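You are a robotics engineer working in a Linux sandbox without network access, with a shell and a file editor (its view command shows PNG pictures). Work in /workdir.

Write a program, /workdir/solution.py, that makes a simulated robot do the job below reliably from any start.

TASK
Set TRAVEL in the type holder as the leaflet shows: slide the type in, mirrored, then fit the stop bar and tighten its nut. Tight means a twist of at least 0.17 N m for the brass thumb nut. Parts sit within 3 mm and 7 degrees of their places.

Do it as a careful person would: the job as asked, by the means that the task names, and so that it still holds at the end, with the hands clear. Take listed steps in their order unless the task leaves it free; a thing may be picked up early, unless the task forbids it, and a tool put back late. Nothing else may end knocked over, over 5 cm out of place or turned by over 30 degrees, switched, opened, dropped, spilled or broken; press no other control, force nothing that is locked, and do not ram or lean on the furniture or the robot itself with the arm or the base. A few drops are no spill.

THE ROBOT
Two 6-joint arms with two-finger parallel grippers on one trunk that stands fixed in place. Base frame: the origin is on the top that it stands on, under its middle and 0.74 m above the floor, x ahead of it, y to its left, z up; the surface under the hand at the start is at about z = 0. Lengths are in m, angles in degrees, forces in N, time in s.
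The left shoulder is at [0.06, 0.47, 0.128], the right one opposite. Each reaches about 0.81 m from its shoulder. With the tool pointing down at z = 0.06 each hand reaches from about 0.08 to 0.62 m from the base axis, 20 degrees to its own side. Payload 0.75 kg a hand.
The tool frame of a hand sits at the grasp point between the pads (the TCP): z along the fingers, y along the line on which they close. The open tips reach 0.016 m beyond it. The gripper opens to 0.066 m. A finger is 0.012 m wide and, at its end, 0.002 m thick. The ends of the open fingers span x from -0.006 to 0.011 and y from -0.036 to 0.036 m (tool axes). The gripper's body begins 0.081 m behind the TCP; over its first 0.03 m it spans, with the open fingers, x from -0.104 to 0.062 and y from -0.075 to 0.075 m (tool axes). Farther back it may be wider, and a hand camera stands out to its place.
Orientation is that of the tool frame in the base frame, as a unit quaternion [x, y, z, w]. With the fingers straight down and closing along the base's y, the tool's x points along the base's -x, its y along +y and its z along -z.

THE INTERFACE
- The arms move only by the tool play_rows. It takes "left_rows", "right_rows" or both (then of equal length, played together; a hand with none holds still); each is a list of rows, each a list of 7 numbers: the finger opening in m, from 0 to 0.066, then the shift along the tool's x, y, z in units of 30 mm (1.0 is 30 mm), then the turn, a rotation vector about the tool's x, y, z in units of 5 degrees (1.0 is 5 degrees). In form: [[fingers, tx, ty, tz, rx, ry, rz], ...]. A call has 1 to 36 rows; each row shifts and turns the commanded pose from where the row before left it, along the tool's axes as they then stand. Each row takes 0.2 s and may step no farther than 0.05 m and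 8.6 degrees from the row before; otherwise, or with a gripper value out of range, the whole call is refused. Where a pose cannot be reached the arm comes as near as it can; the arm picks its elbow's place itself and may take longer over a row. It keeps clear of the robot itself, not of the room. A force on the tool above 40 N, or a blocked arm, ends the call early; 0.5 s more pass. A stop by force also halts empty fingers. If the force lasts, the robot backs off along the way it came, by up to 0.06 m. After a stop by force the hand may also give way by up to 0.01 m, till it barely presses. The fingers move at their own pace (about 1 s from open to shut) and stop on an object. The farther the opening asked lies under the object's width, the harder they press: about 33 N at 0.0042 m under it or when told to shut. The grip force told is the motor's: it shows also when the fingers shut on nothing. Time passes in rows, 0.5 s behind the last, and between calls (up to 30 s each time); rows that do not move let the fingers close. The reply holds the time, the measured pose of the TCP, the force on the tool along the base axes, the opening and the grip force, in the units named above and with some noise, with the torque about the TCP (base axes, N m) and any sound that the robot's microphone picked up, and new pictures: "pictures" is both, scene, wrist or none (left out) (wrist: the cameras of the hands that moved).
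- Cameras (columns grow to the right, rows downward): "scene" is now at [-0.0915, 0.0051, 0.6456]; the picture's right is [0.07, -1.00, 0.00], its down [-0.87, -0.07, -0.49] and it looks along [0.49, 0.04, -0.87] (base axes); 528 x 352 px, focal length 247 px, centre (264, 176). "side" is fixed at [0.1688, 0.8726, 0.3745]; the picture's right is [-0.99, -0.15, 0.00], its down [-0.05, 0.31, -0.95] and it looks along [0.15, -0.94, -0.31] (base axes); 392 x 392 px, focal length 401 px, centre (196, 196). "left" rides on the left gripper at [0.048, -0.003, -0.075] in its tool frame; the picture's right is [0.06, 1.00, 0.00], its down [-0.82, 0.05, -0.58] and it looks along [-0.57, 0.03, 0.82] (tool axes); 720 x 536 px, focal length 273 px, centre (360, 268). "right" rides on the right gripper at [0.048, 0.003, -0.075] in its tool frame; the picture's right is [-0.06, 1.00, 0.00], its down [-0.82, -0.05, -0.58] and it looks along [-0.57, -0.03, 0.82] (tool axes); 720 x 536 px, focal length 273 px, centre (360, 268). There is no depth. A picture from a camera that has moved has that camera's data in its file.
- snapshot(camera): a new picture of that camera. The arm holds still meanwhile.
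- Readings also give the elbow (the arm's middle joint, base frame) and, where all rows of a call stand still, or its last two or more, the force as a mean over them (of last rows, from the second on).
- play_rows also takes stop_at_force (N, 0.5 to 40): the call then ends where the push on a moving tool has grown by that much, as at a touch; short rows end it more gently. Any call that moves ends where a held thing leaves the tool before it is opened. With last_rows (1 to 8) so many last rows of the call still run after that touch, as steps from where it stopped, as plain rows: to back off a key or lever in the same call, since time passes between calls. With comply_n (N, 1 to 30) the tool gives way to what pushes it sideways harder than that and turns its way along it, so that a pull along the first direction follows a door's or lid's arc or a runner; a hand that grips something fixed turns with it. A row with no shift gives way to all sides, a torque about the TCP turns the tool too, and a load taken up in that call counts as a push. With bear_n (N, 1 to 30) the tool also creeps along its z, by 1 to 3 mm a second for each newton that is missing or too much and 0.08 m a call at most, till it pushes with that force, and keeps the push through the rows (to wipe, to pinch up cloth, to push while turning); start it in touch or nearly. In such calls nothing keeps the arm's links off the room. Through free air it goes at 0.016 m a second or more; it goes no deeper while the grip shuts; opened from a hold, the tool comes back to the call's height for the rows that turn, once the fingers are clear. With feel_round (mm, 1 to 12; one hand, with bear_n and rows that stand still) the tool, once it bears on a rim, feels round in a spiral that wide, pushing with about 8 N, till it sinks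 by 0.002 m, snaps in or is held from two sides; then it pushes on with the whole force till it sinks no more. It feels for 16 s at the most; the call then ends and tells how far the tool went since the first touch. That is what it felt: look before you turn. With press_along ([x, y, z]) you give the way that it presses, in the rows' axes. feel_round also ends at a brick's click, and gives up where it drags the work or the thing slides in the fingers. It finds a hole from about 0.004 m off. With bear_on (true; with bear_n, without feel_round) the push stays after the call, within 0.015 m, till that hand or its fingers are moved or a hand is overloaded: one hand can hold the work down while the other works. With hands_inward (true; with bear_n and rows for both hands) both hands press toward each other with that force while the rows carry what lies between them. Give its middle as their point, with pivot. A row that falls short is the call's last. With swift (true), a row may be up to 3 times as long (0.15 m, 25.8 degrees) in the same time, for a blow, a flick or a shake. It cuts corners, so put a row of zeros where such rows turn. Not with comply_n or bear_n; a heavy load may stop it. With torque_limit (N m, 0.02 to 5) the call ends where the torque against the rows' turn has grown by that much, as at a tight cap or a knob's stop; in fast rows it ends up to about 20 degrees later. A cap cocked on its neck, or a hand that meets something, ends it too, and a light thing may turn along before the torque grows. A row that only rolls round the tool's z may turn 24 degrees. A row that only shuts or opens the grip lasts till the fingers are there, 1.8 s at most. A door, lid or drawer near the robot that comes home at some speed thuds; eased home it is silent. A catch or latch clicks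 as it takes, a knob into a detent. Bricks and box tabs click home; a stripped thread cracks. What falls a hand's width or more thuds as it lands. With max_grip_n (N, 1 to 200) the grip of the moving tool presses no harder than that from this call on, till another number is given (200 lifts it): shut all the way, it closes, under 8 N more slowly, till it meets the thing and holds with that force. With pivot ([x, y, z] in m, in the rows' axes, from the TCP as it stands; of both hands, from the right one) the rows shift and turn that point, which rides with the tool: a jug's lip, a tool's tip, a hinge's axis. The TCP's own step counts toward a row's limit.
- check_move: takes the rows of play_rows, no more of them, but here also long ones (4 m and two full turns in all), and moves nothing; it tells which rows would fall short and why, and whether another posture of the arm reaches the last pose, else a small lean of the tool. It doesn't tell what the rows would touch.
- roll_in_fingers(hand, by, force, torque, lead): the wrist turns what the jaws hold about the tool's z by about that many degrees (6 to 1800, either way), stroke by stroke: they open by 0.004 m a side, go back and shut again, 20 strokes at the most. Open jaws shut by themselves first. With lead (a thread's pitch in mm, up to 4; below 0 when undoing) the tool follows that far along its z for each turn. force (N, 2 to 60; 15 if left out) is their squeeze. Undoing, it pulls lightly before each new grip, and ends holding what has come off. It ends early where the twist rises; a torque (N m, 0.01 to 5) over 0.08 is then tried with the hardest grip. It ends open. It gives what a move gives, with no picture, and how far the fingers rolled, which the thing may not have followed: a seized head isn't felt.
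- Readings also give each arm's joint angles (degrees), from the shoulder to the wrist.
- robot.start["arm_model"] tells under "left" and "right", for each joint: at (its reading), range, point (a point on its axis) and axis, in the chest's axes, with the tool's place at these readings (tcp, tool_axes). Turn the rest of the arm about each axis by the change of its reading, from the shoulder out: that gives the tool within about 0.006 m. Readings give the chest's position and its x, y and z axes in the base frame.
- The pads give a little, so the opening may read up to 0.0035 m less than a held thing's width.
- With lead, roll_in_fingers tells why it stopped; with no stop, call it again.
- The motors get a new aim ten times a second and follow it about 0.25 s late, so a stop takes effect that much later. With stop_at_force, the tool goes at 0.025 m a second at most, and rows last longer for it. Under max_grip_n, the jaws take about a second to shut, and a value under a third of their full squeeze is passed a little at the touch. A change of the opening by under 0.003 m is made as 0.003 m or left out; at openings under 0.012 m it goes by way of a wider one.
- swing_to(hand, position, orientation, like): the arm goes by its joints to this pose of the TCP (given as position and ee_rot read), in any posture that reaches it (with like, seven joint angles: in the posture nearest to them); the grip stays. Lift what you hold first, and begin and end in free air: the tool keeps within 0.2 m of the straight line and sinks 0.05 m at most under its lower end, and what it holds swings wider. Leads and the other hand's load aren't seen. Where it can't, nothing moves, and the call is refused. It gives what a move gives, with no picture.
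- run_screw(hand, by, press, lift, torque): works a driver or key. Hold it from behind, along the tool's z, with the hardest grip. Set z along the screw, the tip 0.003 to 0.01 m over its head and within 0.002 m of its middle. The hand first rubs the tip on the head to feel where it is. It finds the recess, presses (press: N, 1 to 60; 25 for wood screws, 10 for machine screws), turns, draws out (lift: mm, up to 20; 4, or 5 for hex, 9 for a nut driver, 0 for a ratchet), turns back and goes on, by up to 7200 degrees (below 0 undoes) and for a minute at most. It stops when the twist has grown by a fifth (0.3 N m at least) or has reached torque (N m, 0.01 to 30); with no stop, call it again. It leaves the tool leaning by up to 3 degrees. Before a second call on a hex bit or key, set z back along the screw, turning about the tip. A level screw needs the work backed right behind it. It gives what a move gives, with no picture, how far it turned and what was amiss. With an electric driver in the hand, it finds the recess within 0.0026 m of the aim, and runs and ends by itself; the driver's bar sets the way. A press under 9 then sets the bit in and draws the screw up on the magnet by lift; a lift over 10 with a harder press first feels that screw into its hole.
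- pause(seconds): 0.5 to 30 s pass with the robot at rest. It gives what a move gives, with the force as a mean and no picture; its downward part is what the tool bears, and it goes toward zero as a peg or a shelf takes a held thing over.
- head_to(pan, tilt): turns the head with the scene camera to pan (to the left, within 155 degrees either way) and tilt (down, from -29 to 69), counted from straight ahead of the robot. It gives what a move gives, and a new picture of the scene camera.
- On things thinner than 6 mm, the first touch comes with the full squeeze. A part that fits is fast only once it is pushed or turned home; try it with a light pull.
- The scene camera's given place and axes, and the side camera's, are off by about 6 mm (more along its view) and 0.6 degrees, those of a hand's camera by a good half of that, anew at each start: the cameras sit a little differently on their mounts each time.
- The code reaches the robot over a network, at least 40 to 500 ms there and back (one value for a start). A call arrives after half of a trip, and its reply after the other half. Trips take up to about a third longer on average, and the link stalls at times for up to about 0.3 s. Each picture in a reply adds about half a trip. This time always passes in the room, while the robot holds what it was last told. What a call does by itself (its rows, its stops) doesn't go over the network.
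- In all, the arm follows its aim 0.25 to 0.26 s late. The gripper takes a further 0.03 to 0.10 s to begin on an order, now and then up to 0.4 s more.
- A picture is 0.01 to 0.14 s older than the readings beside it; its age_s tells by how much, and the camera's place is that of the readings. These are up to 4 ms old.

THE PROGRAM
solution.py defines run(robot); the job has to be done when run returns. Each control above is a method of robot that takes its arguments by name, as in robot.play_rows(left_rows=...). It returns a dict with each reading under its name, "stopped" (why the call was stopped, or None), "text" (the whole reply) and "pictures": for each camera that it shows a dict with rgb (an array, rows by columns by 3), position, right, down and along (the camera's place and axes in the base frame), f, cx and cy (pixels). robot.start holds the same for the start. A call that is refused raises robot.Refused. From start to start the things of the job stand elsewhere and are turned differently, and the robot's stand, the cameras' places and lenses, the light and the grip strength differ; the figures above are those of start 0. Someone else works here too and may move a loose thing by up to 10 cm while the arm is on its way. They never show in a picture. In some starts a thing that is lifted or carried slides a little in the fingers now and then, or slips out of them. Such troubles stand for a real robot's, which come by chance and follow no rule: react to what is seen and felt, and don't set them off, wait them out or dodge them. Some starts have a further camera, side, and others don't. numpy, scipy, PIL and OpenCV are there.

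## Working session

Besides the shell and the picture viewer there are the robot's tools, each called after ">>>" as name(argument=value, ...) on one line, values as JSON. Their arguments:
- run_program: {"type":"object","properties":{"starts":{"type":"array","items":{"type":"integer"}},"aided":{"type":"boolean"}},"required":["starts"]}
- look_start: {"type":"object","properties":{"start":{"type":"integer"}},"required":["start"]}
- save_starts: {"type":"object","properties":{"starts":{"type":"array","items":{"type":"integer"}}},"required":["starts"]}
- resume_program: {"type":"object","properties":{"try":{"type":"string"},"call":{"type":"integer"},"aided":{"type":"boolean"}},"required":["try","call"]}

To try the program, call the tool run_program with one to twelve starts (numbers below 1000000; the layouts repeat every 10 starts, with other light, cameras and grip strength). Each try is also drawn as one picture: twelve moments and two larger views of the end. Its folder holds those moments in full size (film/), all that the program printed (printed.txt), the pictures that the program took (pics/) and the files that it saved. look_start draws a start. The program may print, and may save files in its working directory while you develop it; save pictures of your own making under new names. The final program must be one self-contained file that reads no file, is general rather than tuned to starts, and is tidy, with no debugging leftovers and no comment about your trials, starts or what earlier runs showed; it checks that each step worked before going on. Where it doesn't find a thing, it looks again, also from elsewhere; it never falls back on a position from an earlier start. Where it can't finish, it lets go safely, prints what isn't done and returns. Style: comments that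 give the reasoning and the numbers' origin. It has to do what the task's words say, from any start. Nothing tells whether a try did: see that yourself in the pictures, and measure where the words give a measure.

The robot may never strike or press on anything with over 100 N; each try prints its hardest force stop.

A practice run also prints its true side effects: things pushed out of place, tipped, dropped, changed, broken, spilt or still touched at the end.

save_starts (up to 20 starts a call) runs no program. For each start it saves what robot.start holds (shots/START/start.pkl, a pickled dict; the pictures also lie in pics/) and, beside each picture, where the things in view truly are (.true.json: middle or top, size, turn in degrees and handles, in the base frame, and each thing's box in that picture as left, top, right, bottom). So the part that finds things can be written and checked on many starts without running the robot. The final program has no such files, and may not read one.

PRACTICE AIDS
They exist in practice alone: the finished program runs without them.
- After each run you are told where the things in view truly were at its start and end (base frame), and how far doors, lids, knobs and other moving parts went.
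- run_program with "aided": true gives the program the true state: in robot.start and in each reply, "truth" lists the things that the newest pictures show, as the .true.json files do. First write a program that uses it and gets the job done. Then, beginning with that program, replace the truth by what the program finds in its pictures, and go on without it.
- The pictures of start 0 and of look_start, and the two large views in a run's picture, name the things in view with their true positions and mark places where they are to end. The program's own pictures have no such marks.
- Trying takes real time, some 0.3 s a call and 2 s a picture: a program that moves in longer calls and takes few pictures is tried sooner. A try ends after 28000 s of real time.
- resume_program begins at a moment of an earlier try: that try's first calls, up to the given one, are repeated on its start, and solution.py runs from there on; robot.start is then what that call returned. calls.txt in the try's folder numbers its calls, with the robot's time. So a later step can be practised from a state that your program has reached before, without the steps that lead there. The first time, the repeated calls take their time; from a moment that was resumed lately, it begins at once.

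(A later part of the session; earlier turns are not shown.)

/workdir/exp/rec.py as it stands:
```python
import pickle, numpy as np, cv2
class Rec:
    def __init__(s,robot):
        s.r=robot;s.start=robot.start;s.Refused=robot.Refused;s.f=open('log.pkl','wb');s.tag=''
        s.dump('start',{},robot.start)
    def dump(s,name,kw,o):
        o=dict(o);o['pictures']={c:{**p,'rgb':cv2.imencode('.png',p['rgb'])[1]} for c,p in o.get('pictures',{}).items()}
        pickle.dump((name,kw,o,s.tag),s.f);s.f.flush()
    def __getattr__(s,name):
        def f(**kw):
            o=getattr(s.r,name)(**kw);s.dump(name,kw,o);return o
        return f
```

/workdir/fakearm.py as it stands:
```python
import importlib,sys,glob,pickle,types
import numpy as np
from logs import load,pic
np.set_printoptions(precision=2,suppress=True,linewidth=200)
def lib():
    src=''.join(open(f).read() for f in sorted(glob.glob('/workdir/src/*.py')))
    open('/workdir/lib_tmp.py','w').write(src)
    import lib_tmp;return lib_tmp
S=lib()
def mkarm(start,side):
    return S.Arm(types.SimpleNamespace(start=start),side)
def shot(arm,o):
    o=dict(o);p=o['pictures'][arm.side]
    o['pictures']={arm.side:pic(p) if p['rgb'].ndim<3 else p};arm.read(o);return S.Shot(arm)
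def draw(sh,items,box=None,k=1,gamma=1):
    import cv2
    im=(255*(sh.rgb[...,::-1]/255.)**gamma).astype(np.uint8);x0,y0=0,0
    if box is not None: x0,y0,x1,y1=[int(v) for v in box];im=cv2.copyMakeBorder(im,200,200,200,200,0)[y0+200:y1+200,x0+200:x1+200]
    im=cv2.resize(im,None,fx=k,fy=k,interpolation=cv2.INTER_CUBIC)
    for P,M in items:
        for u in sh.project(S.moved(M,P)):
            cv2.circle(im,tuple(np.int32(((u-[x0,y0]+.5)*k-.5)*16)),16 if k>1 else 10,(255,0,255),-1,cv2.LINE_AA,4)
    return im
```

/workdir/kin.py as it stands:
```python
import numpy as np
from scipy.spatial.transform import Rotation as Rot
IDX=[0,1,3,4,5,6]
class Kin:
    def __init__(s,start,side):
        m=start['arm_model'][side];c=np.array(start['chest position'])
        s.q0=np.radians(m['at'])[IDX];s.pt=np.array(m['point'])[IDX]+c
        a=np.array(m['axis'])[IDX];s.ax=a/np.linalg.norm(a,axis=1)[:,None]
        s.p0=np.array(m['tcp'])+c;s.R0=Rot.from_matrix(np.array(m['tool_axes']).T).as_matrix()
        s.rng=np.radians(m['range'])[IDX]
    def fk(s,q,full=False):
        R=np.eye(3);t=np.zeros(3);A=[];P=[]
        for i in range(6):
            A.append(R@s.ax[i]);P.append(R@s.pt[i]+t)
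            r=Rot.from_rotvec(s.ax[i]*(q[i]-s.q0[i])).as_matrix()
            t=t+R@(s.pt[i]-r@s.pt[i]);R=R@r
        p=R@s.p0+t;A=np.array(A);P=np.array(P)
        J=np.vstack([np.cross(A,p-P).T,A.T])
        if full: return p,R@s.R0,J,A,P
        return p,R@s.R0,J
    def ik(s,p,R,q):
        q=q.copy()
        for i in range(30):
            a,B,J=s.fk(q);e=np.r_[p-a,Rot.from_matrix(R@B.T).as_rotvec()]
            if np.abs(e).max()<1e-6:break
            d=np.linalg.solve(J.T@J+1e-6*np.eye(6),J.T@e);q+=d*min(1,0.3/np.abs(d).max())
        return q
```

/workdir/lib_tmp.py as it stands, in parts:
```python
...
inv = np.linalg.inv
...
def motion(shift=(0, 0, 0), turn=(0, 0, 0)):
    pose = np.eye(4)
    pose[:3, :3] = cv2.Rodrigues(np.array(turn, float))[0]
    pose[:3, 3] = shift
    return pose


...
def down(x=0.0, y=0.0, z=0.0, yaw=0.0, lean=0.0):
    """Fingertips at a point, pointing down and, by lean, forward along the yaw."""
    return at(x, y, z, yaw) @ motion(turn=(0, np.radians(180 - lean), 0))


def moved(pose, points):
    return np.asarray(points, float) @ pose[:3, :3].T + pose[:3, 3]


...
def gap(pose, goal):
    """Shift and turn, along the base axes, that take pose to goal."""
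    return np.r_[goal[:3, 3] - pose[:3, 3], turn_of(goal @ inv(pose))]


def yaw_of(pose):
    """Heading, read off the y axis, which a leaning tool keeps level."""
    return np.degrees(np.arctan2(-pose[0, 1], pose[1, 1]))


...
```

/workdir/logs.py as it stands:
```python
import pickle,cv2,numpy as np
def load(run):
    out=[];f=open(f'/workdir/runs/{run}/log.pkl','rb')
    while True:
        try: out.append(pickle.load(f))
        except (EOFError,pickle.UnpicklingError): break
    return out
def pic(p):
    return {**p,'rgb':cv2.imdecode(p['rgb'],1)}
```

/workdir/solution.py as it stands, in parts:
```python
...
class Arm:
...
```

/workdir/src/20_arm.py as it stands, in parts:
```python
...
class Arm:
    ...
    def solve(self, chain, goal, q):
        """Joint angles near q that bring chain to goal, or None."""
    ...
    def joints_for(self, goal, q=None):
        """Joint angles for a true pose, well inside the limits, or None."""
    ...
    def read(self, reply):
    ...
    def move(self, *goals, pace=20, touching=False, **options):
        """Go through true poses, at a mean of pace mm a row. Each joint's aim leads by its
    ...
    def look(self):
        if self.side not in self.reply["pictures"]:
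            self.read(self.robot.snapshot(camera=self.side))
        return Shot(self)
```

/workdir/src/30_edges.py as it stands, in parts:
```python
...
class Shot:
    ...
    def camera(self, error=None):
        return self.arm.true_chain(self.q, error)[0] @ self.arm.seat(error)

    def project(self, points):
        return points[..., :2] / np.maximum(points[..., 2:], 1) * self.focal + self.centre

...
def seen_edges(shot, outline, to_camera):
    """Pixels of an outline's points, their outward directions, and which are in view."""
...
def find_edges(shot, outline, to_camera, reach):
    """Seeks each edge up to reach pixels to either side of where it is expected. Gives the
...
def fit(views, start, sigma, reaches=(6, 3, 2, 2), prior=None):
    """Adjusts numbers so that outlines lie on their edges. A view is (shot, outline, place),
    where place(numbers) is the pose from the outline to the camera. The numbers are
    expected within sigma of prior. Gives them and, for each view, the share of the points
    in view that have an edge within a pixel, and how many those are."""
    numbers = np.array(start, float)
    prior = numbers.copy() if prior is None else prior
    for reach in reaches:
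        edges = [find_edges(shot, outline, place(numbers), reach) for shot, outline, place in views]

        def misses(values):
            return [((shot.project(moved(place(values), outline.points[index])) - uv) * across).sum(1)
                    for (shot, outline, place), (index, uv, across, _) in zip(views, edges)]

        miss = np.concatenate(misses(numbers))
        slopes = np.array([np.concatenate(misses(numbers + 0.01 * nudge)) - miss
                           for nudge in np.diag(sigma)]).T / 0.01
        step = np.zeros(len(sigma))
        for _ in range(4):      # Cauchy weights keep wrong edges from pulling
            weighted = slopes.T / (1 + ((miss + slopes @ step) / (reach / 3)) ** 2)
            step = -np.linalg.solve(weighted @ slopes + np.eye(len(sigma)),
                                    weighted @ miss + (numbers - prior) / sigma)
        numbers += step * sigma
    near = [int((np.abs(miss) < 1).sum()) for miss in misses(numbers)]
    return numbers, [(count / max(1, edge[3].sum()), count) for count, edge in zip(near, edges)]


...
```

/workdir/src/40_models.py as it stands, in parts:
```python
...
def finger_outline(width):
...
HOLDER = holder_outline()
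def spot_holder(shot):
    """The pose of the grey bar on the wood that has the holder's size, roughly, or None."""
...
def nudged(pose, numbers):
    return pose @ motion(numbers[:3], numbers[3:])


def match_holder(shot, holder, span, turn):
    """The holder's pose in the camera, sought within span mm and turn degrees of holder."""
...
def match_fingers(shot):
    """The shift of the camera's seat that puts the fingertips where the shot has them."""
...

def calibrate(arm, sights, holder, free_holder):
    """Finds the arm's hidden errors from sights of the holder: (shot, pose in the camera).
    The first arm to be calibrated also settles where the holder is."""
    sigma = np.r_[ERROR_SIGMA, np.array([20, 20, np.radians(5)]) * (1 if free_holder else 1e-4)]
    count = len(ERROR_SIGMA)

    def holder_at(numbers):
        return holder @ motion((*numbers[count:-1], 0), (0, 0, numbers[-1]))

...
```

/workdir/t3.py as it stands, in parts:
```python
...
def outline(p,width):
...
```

View /workdir/start0/pics/000_scene.png

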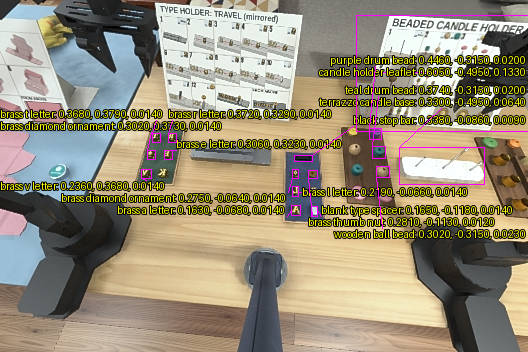

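```bash
cd /workdir && python - <<'E'
s=open('src/40_models.py').read()
i=s.index("def calibrate(")
s=s[:i]+'''def calibrate(arm, sights, holder, closely):
    """Finds the arm's hidden errors and the holder's pose from sights of the holder, each a
    shot and the holder's pose in its camera. Tells how well each shot then fits."""
    sigma = np.r_[ERROR_SIGMA, 100, 100, 1]
    numbers, count = np.r_[arm.error, 0, 0, 0], len(ERROR_SIGMA)
    seat = arm.error[SEAT][:3].copy()
    marks = [HOLDER.points[seen_edges(shot, HOLDER, pose)[2]][::10] for shot, pose in sights]

    def holder_at(values):
        return holder @ motion((*values[count:-1], 0), (0, 0, values[-1]))

    def place(shot):
        return lambda values: inv(shot.camera(values[:count])) @ holder_at(values)

    def misses(values):
        pixels = [shot.project(moved(place(shot)(values), points)) - shot.project(moved(pose, points))
                  for (shot, pose), points in zip(sights, marks)]
        return np.concatenate([np.ravel(p) / 3 for p in pixels] + [(values[SEAT][:3] - seat) / 0.5, values / sigma])

    # First agree with the separate sights, by the pixels of the holder's outline...
    for _ in range(4):
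        miss = misses(numbers)
        slopes = np.array([misses(numbers + 0.001 * nudge) - miss for nudge in np.diag(sigma)]).T / 0.001
        step = np.zeros(len(sigma))
        for _ in range(5):
            weighted = slopes.T / (1 + np.abs(miss + slopes @ step))
            step = -np.linalg.solve(weighted @ slopes, weighted @ miss)
        numbers += step * sigma
    # ...then lay the holder's and the fingers' edges on all pictures at once.
    views = [(shot, HOLDER, place(shot)) for shot, _ in sights]
    views += [(shot, finger_outline(shot.width), lambda n: inv(arm.seat(n[:count]))) for shot, _ in sights]
    numbers, quality = fit(views, numbers, sigma, (5, 3, 2, 2) if closely else (5,), prior=np.zeros(len(sigma)))
    arm.error = numbers[:count]
    return holder_at(numbers), [share for share, _ in quality]


'''
open('src/40_models.py','w').write(s)
s=open('src/30_edges.py').read()
s=s.replace("numbers + 0.01 * nudge)) - miss\n                           for nudge in np.diag(sigma)]).T / 0.01","numbers + 0.001 * nudge)) - miss\n                           for nudge in np.diag(sigma)]).T / 0.001")
open('src/30_edges.py','w').write(s)
E
cat > build.sh <<'E'
#!/bin/bash
# usage: build.sh [dev files...]
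cd /workdir; cat src/*.py "$@" > solution.py; python -m py_compile solution.py && wc -l solution.py
E
chmod +x build.sh
cat > exp/e3.py <<'E'

import time
np.set_printoptions(precision=2,suppress=True,linewidth=200)
VIEWS={'left':[(30,0,150,0,0),(10,40,90,0,15),(35,-50,80,0,-10),(0,60,110,-90,0),(0,-30,75,-90,0),(20,110,100,-40,0),(0,0,120,60,10),(0,-70,75,90,0),(0,-80,60,0,0)],
'right':[(0,-170,150,90,20),(0,-120,80,90,25),(-30,-160,110,135,10),(30,-160,110,45,10),(20,-190,120,0,0),(0,-200,80,90,0)]}
def calib(arm,holder):
    sights=[]
    for v in [None]+VIEWS[arm.side]:
        if v is None:
            arm.move(down(320,160,230) if arm.side=='left' else down(310,-60,230,60,10),rest=2,picture=True);shot=arm.look()
            arm.error[SEAT][:3]=match_fingers(shot);h=spot_holder(shot);print('spot',None if h is None else (h[:2,3],yaw_of(h)))
            if h is None and holder is not None: continue
            holder=h
        else:
            g=holder@down(*v)
            if arm.joints_for(g) is None: print('skip',v);continue
            arm.move(g,rest=2,picture=True);shot=arm.look()
            print('  miss',gap(arm.pose,g)[:3],np.degrees(gap(arm.pose,g)[3:]))
        t=time.process_time()
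        pose,share,count=match_holder(shot,holder,15 if len(sights)<4 else 6,5 if len(sights)<4 else 2)
        print(v,round(share,2),count,gap(holder,shot.camera()@pose)[:3],end=' ')
        if share>.4 and count>40: sights.append((shot,pose))
        holder,q=calibrate(arm,sights,holder,False)
        print(holder[:2,3],round(yaw_of(holder),2),round(time.process_time()-t,1))
    holder,q=calibrate(arm,sights,holder,True)
    print('CAL',holder[:2,3],yaw_of(holder),np.array(q));print(np.degrees(arm.error[OFFSET]),arm.error[SAG]*1e5,arm.error[SHIFT],arm.error[SEAT][:3],np.degrees(arm.error[SEAT][3:]));print(np.degrees(arm.slack).T)
    pickle.dump((arm.error,holder),open(f'cal_{arm.side}.pkl','wb'))
    return holder
def run(robot):
    robot=Rec(robot)
    L,R=Arm(robot,'left'),Arm(robot,'right')
    T={}
    for t in robot.start['truth']: T[(t['name'],t['centre'][1]>.2)]=t
    R.move(down(230,-270,200))
    H=calib(L,None)
    for (n,left),t in T.items():
        if left and 'brass' in n:
            P=at(*(1000*np.array(t['centre'][:2])),0,t['yaw']+90);robot.tag=n
            for v in [(22,0,36,0,0),(0,-22,36,-90,0),(0,22,36,90,0),(25,0,45,0,30),(0,25,45,90,30)]:
                g=P@down(*v)
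                if L.joints_for(g) is None: print('skip',n,v);continue
                L.move(g,rest=2,picture=True)
    robot.tag='holder'
    for v in [(0,-45,50,90,25),(0,-60,40,90,30),(0,-70,30,90,35),(25,-45,50,0,0),(35,-45,45,0,25),(0,-70,50,-90,20),(0,130,45,90,0)]:
        g=H@down(*v)
        if L.joints_for(g) is None: print('skip',v);continue
        L.move(at(z=20)@L.pose,at(z=20)@g,g,rest=2,picture=True)
    L.move(at(z=50)@L.pose,down(280,380,150));robot.tag=''
    H2=calib(R,H)
    for (n,left),t in T.items():
        if not left and any(w in n for w in('brass','spacer','stop bar')) and t['centre'][1]>-.16:
            P=at(*(1000*np.array(t['centre'][:2])),0,0);robot.tag=n
            for v in [(22,0,36,0,0),(0,-22,36,-90,0),(0,22,36,90,0),(25,0,45,0,30),(0,25,45,90,30)]:
                g=P@down(*v)
                if R.joints_for(g) is None: print('skip',n,v);continue
                R.move(g,rest=2,picture=True)
E
./build.sh exp/rec.py exp/e3.py
```

```text
615 solution.py
```

>>> run_program(starts=[8], aided=true)

```text
start 8: the program crashed; ended at 130 s after 26 calls; force stops 0; side effects: none; picture: runs/005_start8/film.png
truly, at the start (base frame, m): brass diamond ornament middle [0.286, 0.458, 0.014], turned -84.0 degrees; brass l letter middle [0.228, -0.024, 0.014], turned -86.0 degrees; brass e letter middle [0.291, 0.408, 0.014], turned -84.0 degrees; brass v letter middle [0.22, 0.451, 0.014], turned -84.0 degrees; brass a letter middle [0.172, -0.028, 0.014], turned -86.0 degrees; brass r letter middle [0.357, 0.415, 0.014], turned -84.0 degrees; brass t letter middle [0.351, 0.465, 0.014], turned -84.0 degrees; brass diamond ornament middle [0.284, -0.021, 0.014], turned -86.0 degrees; blank type spacer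 middle [0.175, -0.078, 0.014], turned -86.0 degrees; black stop bar middle [0.347, -0.041, 0.009], turned 4.0 degrees; brass thumb nut middle [0.291, -0.07, 0.012], turned -176.0 degrees; blue type tray middle [0.258, -0.047, 0.004], turned -86.0 degrees; brass p letter middle [0.231, -0.074, 0.014], turned -86.0 degrees; green type tray middle [0.307, 0.435, 0.004], turned -84.0 degrees; brass k letter middle [0.225, 0.401, 0.014], turned -84.0 degrees; teal drum bead middle [0.302, -0.193, 0.02], turned -90.0 degrees
truly, at the end (base frame, m): brass diamond ornament middle [0.286, 0.458, 0.014], turned -84.0 degrees; brass l letter middle [0.228, -0.024, 0.014], turned -86.0 degrees; brass e letter middle [0.291, 0.408, 0.014], turned -84.0 degrees; brass v letter middle [0.22, 0.451, 0.014], turned -84.0 degrees; brass a letter middle [0.172, -0.028, 0.014], turned -86.0 degrees; brass r letter middle [0.357, 0.415, 0.014], turned -84.0 degrees; brass t letter middle [0.351, 0.465, 0.014], turned -84.0 degrees; brass diamond ornament middle [0.284, -0.021, 0.014], turned -86.0 degrees; blank type spacer middle [0.175, -0.078, 0.014], turned -86.0 degrees; black stop bar middle [0.347, -0.041, 0.009], turned 4.0 degrees; brass thumb nut middle [0.291, -0.07, 0.012], turned -176.0 degrees; brass k letter middle [0.225, 0.401, 0.014], turned -84.0 degrees; green type tray middle [0.307, 0.435, 0.004], turned -84.0 degrees; pink saucer bead middle [0.23, -0.265, 0.016], turned -90.0 degrees; sealed button tin middle [0.22, 0.675, 0.009], turned -90.0 degrees; wooden ball bead middle [0.302, -0.265, 0.023], turned -90.0 degrees
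spot (array([339., 181.]), np.float64(-3.0000000000000004))
None 0.98 332 [-0.99 -0.9   0.15] [301.09 167.65] -1.92 0.2
  miss [-2.73 -3.31 -0.07] [ 0.08  0.39 -0.14]
(30, 0, 150, 0, 0) 0.89 302 [4.87 2.16 2.15] [321.69 178.44] 2.37 0.3
  miss [ 1.26 -1.39 -3.45] [ 0.32  0.15 -0.12]
(10, 40, 90, 0, 15) 0.9 302 [-0.61  1.24  0.04] [325.88 177.43] 0.99 0.3
  miss [-0.12 -0.07 -2.13] [ 0.22  0.22 -0.03]
(35, -50, 80, 0, -10) 0.85 287 [-1.64  0.25 -0.41] [325.31 178.6 ] 0.05 0.4
  miss [-0.14  1.61  1.53] [ 0.07 -0.09 -0.04]
(0, 60, 110, -90, 0) 0.82 277 [-0.63 -0.24  2.01] [325.45 178.25] 0.17 0.3
  miss [-1.28 -4.92  0.04] [-0.09  0.02  0.13]
(0, -30, 75, -90, 0) 0.83 183 [-0.58  0.81  1.43] [324.54 178.94] -0.21 0.3
  miss [ 0.79  3.29 -0.08] [ 0.09 -0.14  0.  ]
(20, 110, 100, -40, 0) 0.95 147 [-0.13  0.16  2.27] [324.24 179.15] -0.19 0.4
  miss [-1.82  0.53 -0.42] [ 0.    0.06 -0.27]
(0, 0, 120, 60, 10) 0.96 248 [-0.21 -2.96  2.06] [323.72 179.23] -0.17 0.4
  miss [-2.22  0.86  0.13] [ 0.27  0.34 -0.07]
(0, -70, 75, 90, 0) 0.93 313 [-0.89  1.06 -0.74] [324.53 177.62] -0.64 0.5
  miss [-1.44  0.46  0.43] [-0.06 -0.05 -0.09]
(0, -80, 60, 0, 0) 0.94 259 [-0.27  0.19  0.39] [324.7  177.35] -0.66 0.5
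CAL [325.33 178.68] -0.42951988556384074 [0.89 0.86 0.75 0.83 0.77 0.76 0.95 0.92 0.69 0.87 1.   1.   1.   1.   1.   1.   0.99 1.   1.   1.  ]
[ 0.18 -0.77  0.29  1.16  0.67  1.36] [-0.06 -0.18  0.91 -2.09] [-0.25 -0.08 -3.52] [1.97 0.36 1.67] [0.08 0.19 0.06]
[[-0.09  0.72 -0.29 -0.61 -0.07  0.31]
 [ 0.23  0.49  0.55  0.1   0.11  0.4 ]]
Traceback (most recent call last):
  File "solution.py", line 601, in run
    L.move(g,rest=2,picture=True)
    ~~~~~~^^^^^^^^^^^^^^^^^^^^^^^
  File "solution.py", line 239, in move
    raise Trouble("the %s arm was stopped: %s" % (self.side, self.reply["stopped"] or "out of reach"))
<run_path>.Trouble: the left arm was stopped: out of reach
```

```bash
cd /workdir && python - <<'E'
from fakearm import *
L=load('005_start8')
for n,kw,o,t in L[-4:]:
    print(n,t,len(kw['left_rows']),o['left_joint angles'],o['left_position'])
print(L[-1][2]['text'][:1200]);print(np.array(L[-1][1]['left_rows']))
print(L[0][2]['arm_model']['left']['range'])
E
cat runs/005_start8/calls.txt | tail -28 | cut -c1-110
```

```text
play_rows brass e letter 22 [29.9, -1.5, 0.0, 132.0, -26.5, 69.6, 137.7] [0.2955, 0.4311, 0.0621]
play_rows brass v letter 24 [4.9, -21.7, 0.0, 147.4, -1.2, 54.3, 10.4] [0.2478, 0.4573, 0.0542]
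play_rows brass v letter 23 [14.6, -25.3, 0.0, 149.6, -1.7, 55.4, -70.0] [0.23, 0.4307, 0.0559]
play_rows brass v letter 36 [0.2, -27.4, 0.0, 151.2, -0.7, 55.9, 67.4] [0.2251, 0.4715, 0.0551]
time: 130.0
left_position: [0.2251, 0.4715, 0.0551]
left_ee_rot: [-0.55, 0.835, 0.003, 0.005]
left_contact_force: [2.3, 0.1, -0.4]
left_wrist_torque: [0.0, -0.03, -0.04]
left_width: 0.066
left_grip_force: 0.1
left_joint angles: [0.2, -27.4, 0.0, 151.2, -0.7, 55.9, 67.4]
left_elbow: [-0.0251, 0.47, 0.4219]
left hand out of reach, approached as far as the arm can: row 31 (row 31: the arm would meet the robot's body; short by 0.002 m and 4.0 degrees)
right_position: [0.2308, -0.2764, 0.2188]
right_ee_rot: [0.001, 1.0, 0.008, 0.008]
right_contact_force: [-0.5, -0.4, 0.0]
right_wrist_torque: [-0.01, -0.01, 0.04]
right_width: 0.066
right_grip_force: 0.0
right_joint angles: [48.7, -19.9, 0.0, 112.1, -0.1, 86.5, 48.8]
right_elbow: [0.0299, -0.5051, 0.43]
left joints allow a turn about the tool's z of: [140.0, -20.0]
chest position: [0.0, -0.0, 0.1279]
chest axes: [[1.0, 0.0, 0.0], [0.0, 1.0, 0.0], [0.0, 0.0, 1.0]]
head pan, tilt: [40.9, 62.7]
[[ 0.07  0.01  0.04 -0.02 -0.02  0.03 -0.12]
 [ 0.07  0.04  0.01  0.    0.    0.   -0.24]
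 [ 0.07  0.01  0.    0.    0.    0.   -0.27]
 [ 0.07  0.02  0.    0.    0.01  0.   -0.38]
 [ 0.07  0.02  0.    0.01  0.01  0.   -0.49]
 [ 0.07  0.02  0.01 -0.    0.    0.   -0.59]
 [ 0.07  0.01 -0.    0.01  0.03 -0.03 -0.72]
 [ 0.07  0.03  0.01 -0.    0.    0.   -0.78]
 [ 0.07  0.04  0.01  0.01  0.01  0.   -0.88]
 [ 0.07  0.04  0.02 -0.    0.01  0.01 -0.95]
 [ 0.07  0.04  0.02  0.    0.01 -0.   -1.04]
 [ 0.07  0.04  0.03  0.    0.01  0.   -1.11]
 [ 0.07  0.04  0.03  0.    0.01  0.   -1.17]
 [ 0.07  0.04  0.04  0.    0.01  0.   -1.23]
 [ 0.07  0.04  0.05  0.    0.01 -0.   -1.28]
 [ 0.07  0.04  0.05  0.    0.01  0.01 -1.32]
 [ 0.07  0.03  0.06  0.    0.01 -0.   -1.36]
 [ 0.07  0.03  0.06  0.    0.01  0.01 -1.38]
 [ 0.07  0.02  0.07  0.    0.01 -0.   -1.4 ]
 [ 0.07  0.02  0.07  0.    0.01  0.01 -1.41]
 [ 0.07  0.01  0.07  0.    0.01 -0.   -1.41]
 [ 0.07  0.    0.07  0.    0.    0.   -1.4 ]
 [ 0.07 -0.01  0.07  0.    0.01 -0.   -1.38]
 [ 0.07 -0.01  0.07  0.   -0.    0.   -1.36]
 [ 0.07 -0.02  0.06  0.    0.01  0.   -1.33]
 [ 0.07 -0.02  0.06  0.   -0.    0.   -1.28]
 [ 0.07 -0.03  0.05  0.    0.   -0.   -1.23]
 [ 0.07 -0.03  0.05  0.   -0.    0.   -1.17]
 [ 0.07 -0.03  0.04  0.    0.   -0.   -1.11]
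 [ 0.07 -0.03  0.04  0.   -0.    0.   -1.04]
 [ 0.07 -0.03  0.03  0.    0.   -0.   -0.96]
 [ 0.07 -0.03  0.03  0.   -0.    0.   -0.87]
 [ 0.07 -0.03  0.02  0.    0.   -0.   -0.78]
 [ 0.07 -0.03  0.01  0.    0.   -0.   -0.69]
 [ 0.07 -0.02  0.01  0.   -0.    0.   -0.59]
 [ 0.07 -0.02  0.01  0.    0.    0.   -0.49]]
[[-175.0, 175.0], [-104.0, 70.0], [0.0, 0.0], [2.0, 178.0], [-175.0, 175.0], [-105.0, 126.0], [-175.0, 175.0]]
1 3.8 s play_rows
2 8.0 s play_rows
3 11.1 s play_rows
4 13.6 s play_rows
5 16.5 s play_rows
6 22.5 s play_rows
7 25.2 s play_rows
8 29.3 s play_rows
9 35.7 s play_rows
10 38.9 s play_rows
11 45.0 s play_rows
12 51.7 s play_rows
13 57.1 s play_rows
14 65.3 s play_rows
15 67.3 s play_rows
16 73.1 s play_rows
17 78.7 s play_rows
18 84.6 s play_rows
19 90.2 s play_rows
20 98.5 s play_rows
21 100.4 s play_rows
22 106.0 s play_rows
23 111.4 s play_rows
24 117.2 s play_rows
25 122.8 s play_rows
26 130.0 s play_rows
```

```bash
cd /workdir && cat > t5.py <<'E'
from fakearm import *
import cv2
L=load('005_start8')
a=mkarm(L[0][2],'left');a.error,H=pickle.load(open('runs/005_start8/cal_left.pkl','rb'))
ss=[shot(a,L[i][2]) for i in range(2,12)]
print([L[i][2]['pictures']['left'].get('age_s') for i in range(2,12)])
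for rep in range(3):
    sights=[(s,S.inv(s.camera())@H) for s in ss]
    H,q=S.calibrate(a,sights,H,True);print(np.array(q[:10]),H[:2,3],S.yaw_of(H),np.degrees(a.error[:6]),a.error[6:10]*1e5,a.error[10:16])
ims=[]
for s in ss:
    M=S.inv(s.camera())@H
    n,qq=S.fit([(s,S.HOLDER,lambda n:S.nudged(M,n))],np.zeros(6),np.r_[8,8,8,np.radians([2,2,2])],(4,3,2))
    print(qq,n[:3],np.degrees(n[3:]), 'at tip',S.gap(S.inv(M)@S.inv(a.seat()),S.inv(S.nudged(M,n))@S.inv(a.seat()))[:3])
    ims.append(draw(s,[(S.HOLDER.points,M)],(0,0,720,330),1))
cv2.imwrite('v/a.png',np.vstack([np.hstack(ims[i:i+2]) for i in (2,4,8)]))
E
python t5.py
```

```text
[0.038, 0.039, 0.044, 0.039, 0.037, 0.043, 0.025, 0.024, 0.032, 0.023]
[0.89 0.86 0.75 0.83 0.77 0.76 0.95 0.92 0.69 0.87] [325.34 178.69] -0.42854621441740925 [ 0.18 -0.77  0.29  1.16  0.67  1.36] [-0.07 -0.18  0.92 -2.09] [-0.25 -0.08 -3.52  1.97  0.36  1.67]
[0.89 0.86 0.75 0.83 0.77 0.76 0.95 0.92 0.69 0.87] [325.34 178.69] -0.4285424145465714 [ 0.18 -0.77  0.29  1.16  0.67  1.36] [-0.07 -0.18  0.92 -2.09] [-0.25 -0.08 -3.52  1.97  0.36  1.67]
[0.89 0.86 0.75 0.83 0.77 0.76 0.95 0.92 0.69 0.87] [325.34 178.69] -0.4285422814023929 [ 0.18 -0.77  0.29  1.16  0.67  1.36] [-0.07 -0.18  0.92 -2.09] [-0.25 -0.08 -3.52  1.97  0.36  1.67]
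[(np.float64(0.9822485207100592), 332)] [ 0.49 -0.32  0.16] [ 0.12 -2.56 -0.04] at tip [9.74 0.81 0.21]
[(np.float64(0.8994082840236687), 304)] [ 0.7  -0.69 -0.03] [ 1.04 -1.74 -0.  ] at tip [ 3.83  3.39 -0.58]
[(np.float64(0.8988095238095238), 302)] [-0.22 -1.11 -0.37] [0.39 0.71 0.06] at tip [-0.91  1.74  0.21]
[(np.float64(0.849112426035503), 287)] [ 0.04 -0.08 -0.14] [-0.01  0.06 -0.03] at tip [-0.1   0.09  0.17]
[(np.float64(0.8195266272189349), 277)] [-0.01  0.07  0.7 ] [ 1.18  0.26 -0.  ] at tip [-0.47  2.12 -1.91]
[(np.float64(0.8280542986425339), 183)] [0.14 0.36 1.28] [ 0.63 -0.1  -0.17] at tip [ 0.05  0.46 -1.  ]
[(np.float64(0.954248366013072), 146)] [-0.42  0.22  1.49] [-0.15  0.3  -0.08] at tip [-0.24 -0.45 -1.1 ]
[(np.float64(0.9612403100775194), 248)] [ 0.01 -3.73  2.01] [ 0.1  -0.39  0.2 ] at tip [ 0.8   3.93 -2.03]
[(np.float64(0.9260355029585798), 313)] [-0.45 -0.   -0.77] [-0.61  0.09  0.18] at tip [ 0.1  -0.81  0.  ]
[(np.float64(0.9418181818181818), 259)] [-0.3   0.01  0.38] [0.6  0.77 0.32] at tip [-0.95  0.61  0.47]
```

View /workdir/v/a.png

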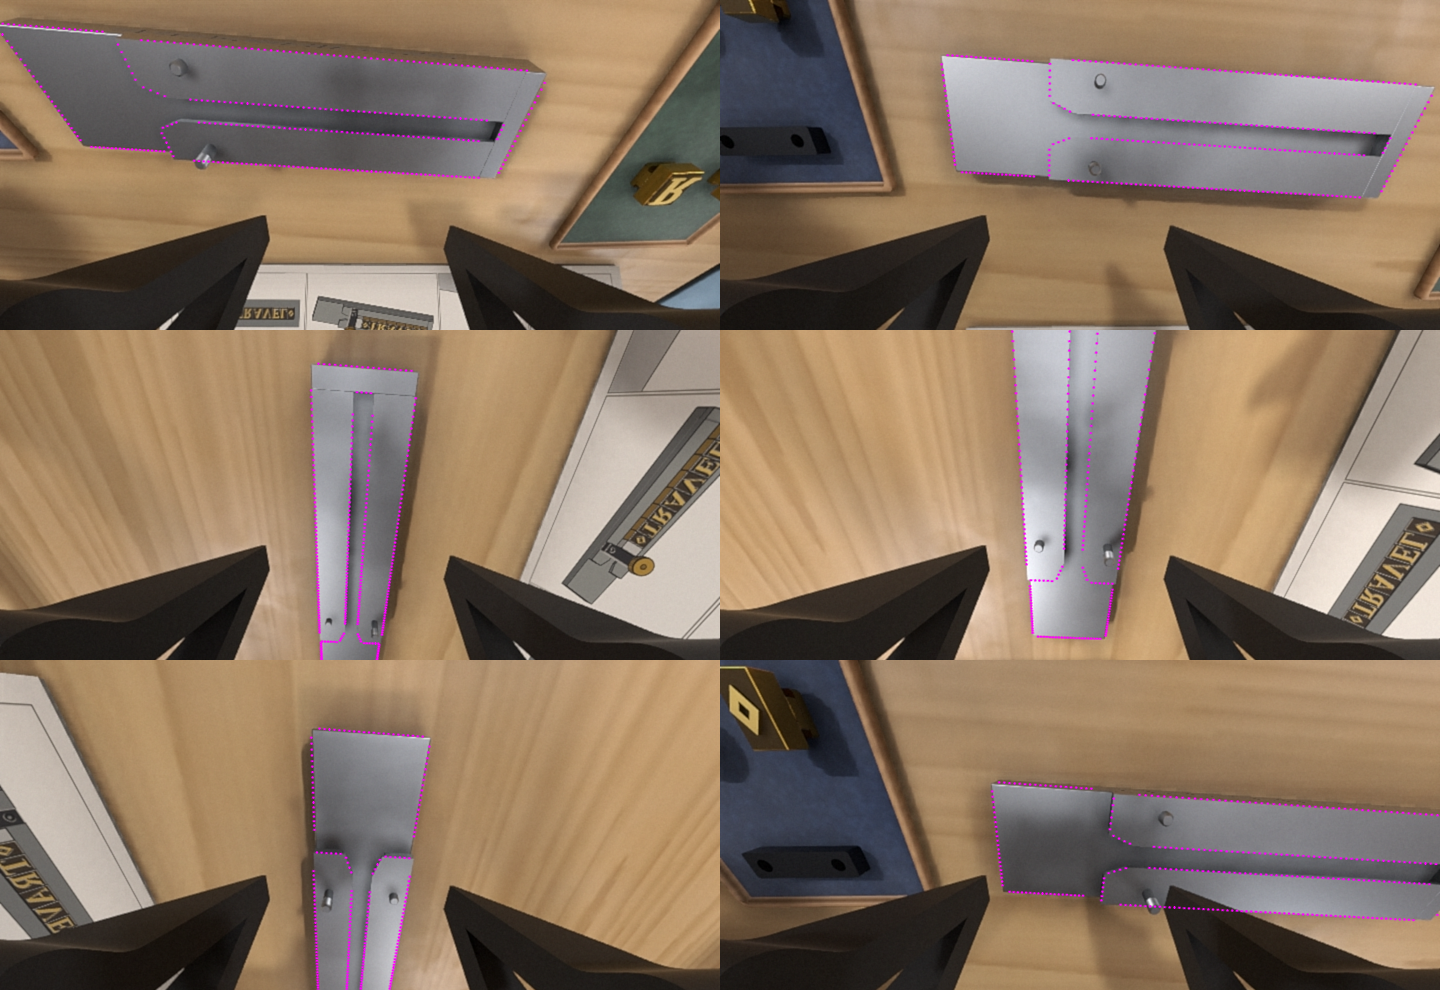

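```bash
cd /workdir && cat an5.py an6.py | head -70; python - <<'E'
from fakearm import *
for s in range(6):
    d=pickle.load(open(f'shots/{s}/start.pkl','rb'));print([(c,p['f'],p['cx'],p['cy']) for c,p in d['pictures'].items()])
L=load('005_start8');print([(c,p['f'],p['cx'],p['cy']) for c,p in L[0][2]['pictures'].items()])
E
```

```text
from hf import *
import pickle
np.set_printoptions(precision=2,suppress=True,linewidth=200)
def edge(lum,a,b,rng):
    a=np.array(a,float);b=np.array(b,float)
    for r in (rng,2):
        t=(b-a)/np.linalg.norm(b-a);n=np.array([t[1],-t[0]])
        u=a+np.linspace(0,1,20)[:,None]*(b-a);o=np.arange(-r,r+.1,.25)
        g=np.abs(np.gradient(samp(lum,u[:,None]+o[None,:,None]*n),axis=1));
        i=g.argmax(1);w=g*(np.abs(np.arange(len(o))-i[:,None])<5);d=(w*o).sum(1)/w.sum(1)
        s=np.linspace(0,1,20);c=np.polyfit(s,d,1);k=np.abs(np.polyval(c,s)-d);m=k<np.percentile(k,75);c=np.polyfit(s[m],d[m],1)
        a,b=a+n*c[1],b+n*(c[0]+c[1])
    return np.cross(np.r_[a,1],np.r_[b,1])
def X2(l,m): c=np.cross(l,m);return c[:2]/c[2]
out={}
for side in('left','right'):
  Xs=[];Cs=[]
  for s in range(20):
    d=pickle.load(open(f'shots/{s}/start.pkl','rb'));p=d['pictures'][side]
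    X=np.linalg.inv(T(Rot.from_quat(d[side+'_ee_rot']).as_matrix(),d[side+'_position']))@campose(p)
    lum=cv2.GaussianBlur(p['rgb'].astype(np.float32).mean(2),(0,0),.6);lum=np.minimum(lum,110)
    m=(lambda u,v:(u,v)) if side=='left' else (lambda u,v:(719-u,v))
    cs=[]
    for E in ([(262,213),(200,228),(272,216),(274,231),(270,245),(250,290)],[(458,224),(520,243),(448,226),(444,240),(447,254),(462,298)] if 0 else [(465,222),(525,242),(457,225),(454,239),(456,253),(472,298)]):
        l=[edge(lum,m(*E[i]),m(*E[i+1]),9) for i in(0,2,4)]
        cs+=[m(*X2(l[0],l[1])),m(*X2(l[1],l[2]))]
    print(side,s,X[:3,3]*1000,Rot.from_matrix(X[:3,:3]).as_rotvec(degrees=True),np.ravel(cs).round(1))
    Cs.append(np.ravel(cs))
  print(np.median(Cs,0),np.std(Cs,0))
from hf import *
from logs import *
from kin import *
import pickle
np.set_printoptions(precision=2,suppress=True,linewidth=200)
for side in('left','right'):
  Xs=[]
  for s in range(20):
    d=pickle.load(open(f'shots/{s}/start.pkl','rb'));p=d['pictures'][side]
    X=np.linalg.inv(T(Rot.from_quat(d[side+'_ee_rot']).as_matrix(),d[side+'_position']))@campose(p)
    Xs.append(np.r_[X[:3,3]*1000,Rot.from_matrix(X[:3,:3]).as_rotvec(degrees=True)])
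  print(side,np.mean(Xs,0),np.std(Xs,0))
for run in('004_start0','004_start14'):
  L=load(run);K=Kin(L[0][2],'left')
  print('still right',np.std([o['right_position'] for n,k,o,t in L[20:120]],0)*1000, np.std([o['right_joint angles'] for n,k,o,t in L[20:120]],0))
  for side in ('left','right'):
    Xs=[np.linalg.inv(T(Rot.from_quat(o[side+'_ee_rot']).as_matrix(),o[side+'_position']))@campose(o['pictures'][side]) for n,k,o,t in L if side in o['pictures']]
    Xs=np.array([np.r_[X[:3,3]*1000,Rot.from_matrix(X[:3,:3]).as_rotvec(degrees=True)] for X in Xs]);print(side,Xs.mean(0),Xs.std(0))
  E=[]
  for i,(n,kw,o,tag) in enumerate(L[:89]):
    if i<5: continue
    q=np.radians(o['left_joint angles'])[IDX];qc=K.ik(tag[1],tag[2],q);E.append(np.degrees(q-qc))
  print(np.percentile(E,8,0),np.percentile(E,92,0))
[('scene', 246.7, 264.0, 176.0), ('right', 272.9, 360.0, 268.0), ('left', 272.9, 360.0, 268.0), ('side', 401.2, 196.0, 196.0)]
[('scene', 243.7, 264.0, 176.0), ('right', 272.9, 360.0, 268.0), ('left', 272.9, 360.0, 268.0), ('side', 531.3, 196.0, 196.0)]
[('scene', 256.3, 264.0, 176.0), ('right', 272.9, 360.0, 268.0), ('left', 272.9, 360.0, 268.0), ('side', 538.5, 196.0, 196.0)]
[('scene', 203.4, 264.0, 176.0), ('right', 272.9, 360.0, 268.0), ('left', 272.9, 360.0, 268.0), ('side', 538.5, 196.0, 196.0)]
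[('scene', 264.0, 264.0, 176.0), ('right', 272.9, 360.0, 268.0), ('left', 272.9, 360.0, 268.0), ('side', 538.5, 196.0, 196.0)]
[('scene', 261.8, 264.0, 176.0), ('right', 272.9, 360.0, 268.0), ('left', 272.9, 360.0, 268.0), ('side', 538.5, 196.0, 196.0)]
[('scene', 197.8, 264.0, 176.0), ('right', 272.9, 360.0, 268.0), ('left', 272.9, 360.0, 268.0), ('side', 538.5, 196.0, 196.0)]
```

```bash
cd /workdir && cat > t6.py <<'E'
from fakearm import *
import cv2,sys
from scipy.optimize import least_squares
L=load('005_start8')
a=mkarm(L[0][2],'left');a.error,H=pickle.load(open('runs/005_start8/cal_left.pkl','rb'))
ss=[shot(a,L[i][2]) for i in range(2,12)]
E=[];
for s in ss:
    M=S.inv(s.camera())@H
    n,qq=S.fit([(s,S.HOLDER,lambda n:S.nudged(M,n))],np.zeros(6),np.r_[8,8,8,np.radians([2,2,2])],(6,4,3,2))
    M=S.nudged(M,n);i,uv,ac,_=S.find_edges(s,S.HOLDER,M,2);e=((s.project(S.moved(M,S.HOLDER.points[i]))-uv)*ac).sum(1);k=np.abs(e)<1
    E.append((i[k],uv[k],ac[k]));print('free',np.sqrt(np.mean(e[k]**2)).round(2),end=' ')
print()
FE=[S.find_edges(s,S.finger_outline(s.width),S.inv(a.seat()),2)[:3] for s in ss];FO=S.finger_outline(ss[0].width)
way=[np.sign(s.q-(ss[k-1].q if k else 0)) for k,s in enumerate(ss)]
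def run(name,sig,fn):
    sg=np.r_[S.ERROR_SIGMA,100,100,1,sig]
    def res(z,parts=False):
        x=z*sg;h=H@S.motion((x[19],x[20],0),(0,0,x[21]));r=[]
        for k,(s,(i,uv,ac),(fi,fuv,fac)) in enumerate(zip(ss,E,FE)):
            d=fn(x[22:],k);err=x[:19].copy();err[:6]+=d.get('dq',0)
            C=s.camera(err);f=d.get('f',1);c=d.get('c',0)
            pr=lambda P:P[:,:2]/P[:,2:]*s.focal*f+s.centre+c
            r.append(((pr(S.moved(S.inv(C)@d.get('H',np.eye(4))@h,S.HOLDER.points[i]*d.get('s',1)))-uv)*ac).sum(1))
            if not parts:r.append(((pr(S.moved(S.inv(a.seat(err)),FO.points[fi]))-fuv)*fac).sum(1)*.5)
        return r if parts else np.r_[np.concatenate(r),z]
    o=least_squares(res,np.r_[a.error/S.ERROR_SIGMA,np.zeros(3+len(sig))])
    x=o.x*sg
    print(name,round(o.cost),np.array([np.sqrt(np.mean(r**2)) for r in res(o.x,True)]),'\n   off',np.degrees(x[:6]),x[6:10]*1e5,x[10:16],np.degrees(x[16:19]),'extra/sig',o.x[22:])
run('base',[],lambda p,k:{})
run('f',[.02],lambda p,k:{'f':1+p[0]})
run('fc',[.02,3,3],lambda p,k:{'f':1+p[0],'c':p[1:]})
run('scale',[.01,.01],lambda p,k:{'s':1+np.r_[p,0]})
run('tilt',[.01,.01],lambda p,k:{'H':S.motion(turn=(*p,0))})
run('gain',[.01]*6,lambda p,k:{'dq':p*(ss[k].q-ss[0].q)})
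run('backlash',[.01]*6,lambda p,k:{'dq':p*way[k]})
run('sin',[.01]*12,lambda p,k:{'dq':p[:6]*np.sin(ss[k].q)+p[6:]*np.cos(ss[k].q)})
E
time python t6.py
```

```text
free 0.38 free 0.36 free 0.29 free 0.48 free 0.33 free 0.31 free 0.2 free 0.18 free 0.49 free 0.32 
base 513 [0.52 0.58 0.58 0.5  0.53 0.54 0.5  0.83 0.77 0.5 ] 
   off [ 0.   -0.64  0.03  1.27  0.81  1.22] [ 0.21  0.26  0.47 -2.68] [ 0.    0.   -3.25  2.48  0.33  1.45] [-0.1   0.18  0.02] extra/sig []
f 510 [0.54 0.57 0.62 0.49 0.52 0.53 0.52 0.83 0.76 0.49] 
   off [-0.   -0.66  0.11  1.25  0.76  1.23] [ 0.16  0.03  0.33 -2.74] [-0.   -0.   -3.3   2.31  0.29  1.77] [-0.12  0.2   0.01] extra/sig [-0.15]
fc 486 [0.58 0.6  0.6  0.52 0.5  0.53 0.43 0.83 0.67 0.51] 
   off [-0.   -0.72  0.29  1.28  0.79  1.25] [ 0.18 -1.11  0.06 -2.36] [-0.    0.   -4.08  2.29  0.42  2.19] [0.06 0.3  0.06] extra/sig [-0.26  0.28 -0.53]
scale 447 [0.44 0.5  0.65 0.43 0.44 0.44 0.43 0.74 0.73 0.57] 
   off [ 0.   -1.49  0.42  1.32  0.74  1.31] [ 2.18  0.45  0.75 -3.99] [ 0.   -0.   -4.07  2.49  0.3   1.53] [-0.14  0.19  0.02] extra/sig [ 0.3  -0.37]
tilt 509 [0.52 0.58 0.58 0.5  0.52 0.54 0.48 0.84 0.77 0.5 ] 
   off [ 0.    0.35 -0.21  1.26  0.82  1.23] [-0.74  0.52  1.01 -2.39] [-0.    0.   -0.16  2.46  0.3   1.45] [-0.09  0.19  0.01] extra/sig [0.78 0.82]
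gain 459 [0.5  0.55 0.52 0.5  0.58 0.5  0.43 0.81 0.67 0.46] 
   off [ 0.   -0.4  -0.08  1.21  0.92  1.34] [-2.27  1.35  0.98 -3.9 ] [-0.   -0.   -5.18  2.43  0.46  1.47] [-0.08  0.13  0.06] extra/sig [ 0.12  0.86 -0.07  0.   -0.4  -0.22]
backlash 466 [0.46 0.5  0.56 0.48 0.54 0.51 0.52 0.78 0.72 0.56] 
   off [-0.    0.32 -0.    1.19  0.71  1.37] [-3.15 -0.14  1.12  0.73] [ 0.   -0.   -2.52  2.51  0.31  1.48] [-0.14  0.18  0.02] extra/sig [-0.05  0.12  0.02 -0.03  0.04 -0.08]
sin 441 [0.48 0.54 0.49 0.49 0.54 0.49 0.39 0.8  0.67 0.49] 
   off [-0.   -0.94 -0.02  1.03  0.94  1.28] [-2.66  1.14  0.89 -3.04] [ 0.    0.   -5.    2.4   0.4   1.49] [-0.08  0.17  0.07] extra/sig [ 1.24  1.31  0.02 -0.04 -0.02 -0.08  1.08  0.87 -0.01  0.3   0.36  0.39]
real	0m7.270s
user	0m11.626s
sys	0m0.087s
```

```bash
cd /workdir && cat > t7.py <<'E'
from fakearm import *
import cv2,sys
L=load('005_start8')
a=mkarm(L[0][2],'left');a.error,H=pickle.load(open('runs/005_start8/cal_left.pkl','rb'))
ss=[shot(a,L[i][2]) for i in range(2,12)]
ims=[]
for k,box in ((7,(200,0,500,300)),(8,(220,50,520,350))):
    s=ss[k];M=S.inv(s.camera())@H
    uv=s.project(S.moved(M,S.HOLDER.points));print(uv.min(0),uv.max(0))
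    im=draw(s,[(S.HOLDER.points,M)],box,3)
    i,u,ac,_=S.find_edges(s,S.HOLDER,M,4)
    for p in u: cv2.circle(im,tuple(np.int32(((p-box[:2]+.5)*3-.5)*16)),14,(0,255,0),-1,cv2.LINE_AA,4)
    ims.append(im)
cv2.imwrite('v/a.png',np.hstack(ims))
E
python t7.py
```

```text
[ 175.92 -244.79] [448.47 268.37]
[310.87  68.24] [428.93 391.28]
```

View /workdir/v/a.png

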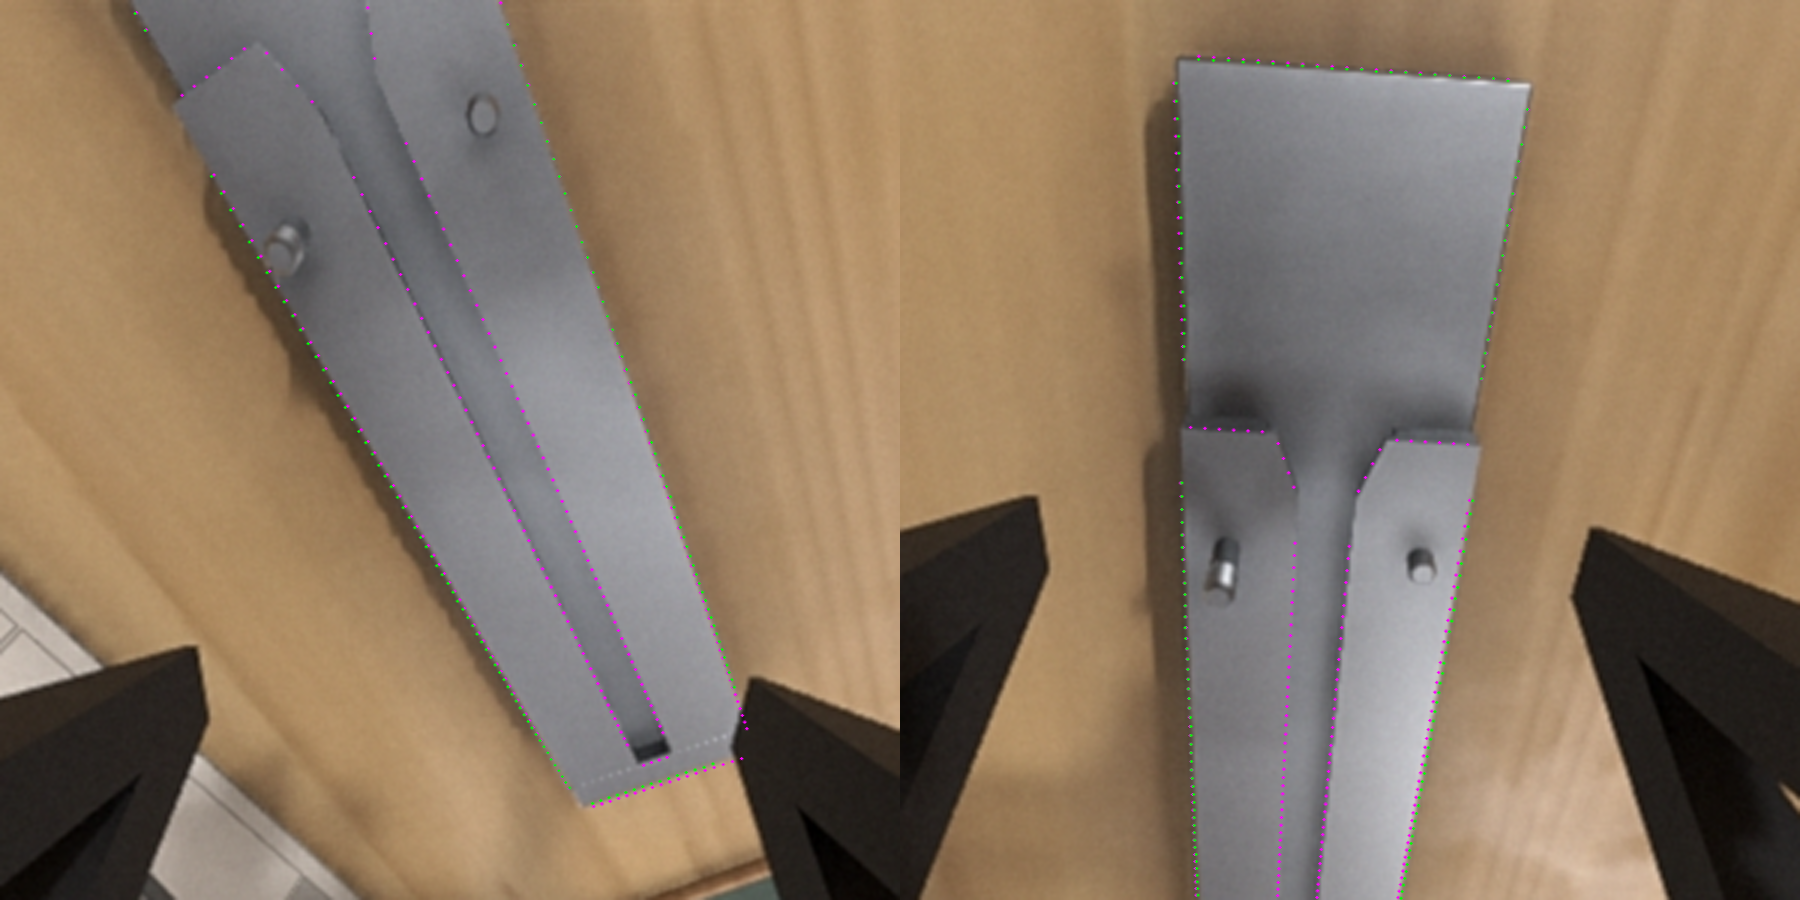

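```bash
cd /workdir && python - <<'E'
s=open('exp/e3.py').read()
s=s.replace("def run(robot):","""def tr(arm,*g):
    try: arm.move(*g,rest=2,picture=True)
    except Trouble as e: print(e)
def run(robot):""")
s=s.replace("L.move(g,rest=2,picture=True)","tr(L,g)").replace("R.move(g,rest=2,picture=True)","tr(R,g)").replace("L.move(at(z=20)@L.pose,at(z=20)@g,g,rest=2,picture=True)","tr(L,at(z=20)@L.pose,at(z=20)@g,g)")
s=s.replace("    R.move(down(230,-270,200))","""    for n,x,y in [('brass p letter',.231,-.074),('brass k letter',.225,.401)]: T[(n,y>.2)]=dict(centre=[x,y],yaw=-85)
    R.move(down(230,-270,200))""")
s=s.replace("arm.joints_for(g) is None: print('skip',v);continue\n            arm.move","arm.joints_for(g) is None: print('skip',v);continue\n            arm.move").replace("            print('  miss',gap(arm.pose,g)[:3],np.degrees(gap(arm.pose,g)[3:]))\n","")
s=s.replace("        print(v,round(share,2),count,gap(holder,shot.camera()@pose)[:3],end=' ')\n","").replace("        print(holder[:2,3],round(yaw_of(holder),2),round(time.process_time()-t,1))\n","")
open('exp/e3.py','w').write(s)
E
./build.sh exp/rec.py exp/e3.py
```

```text
616 solution.py
```

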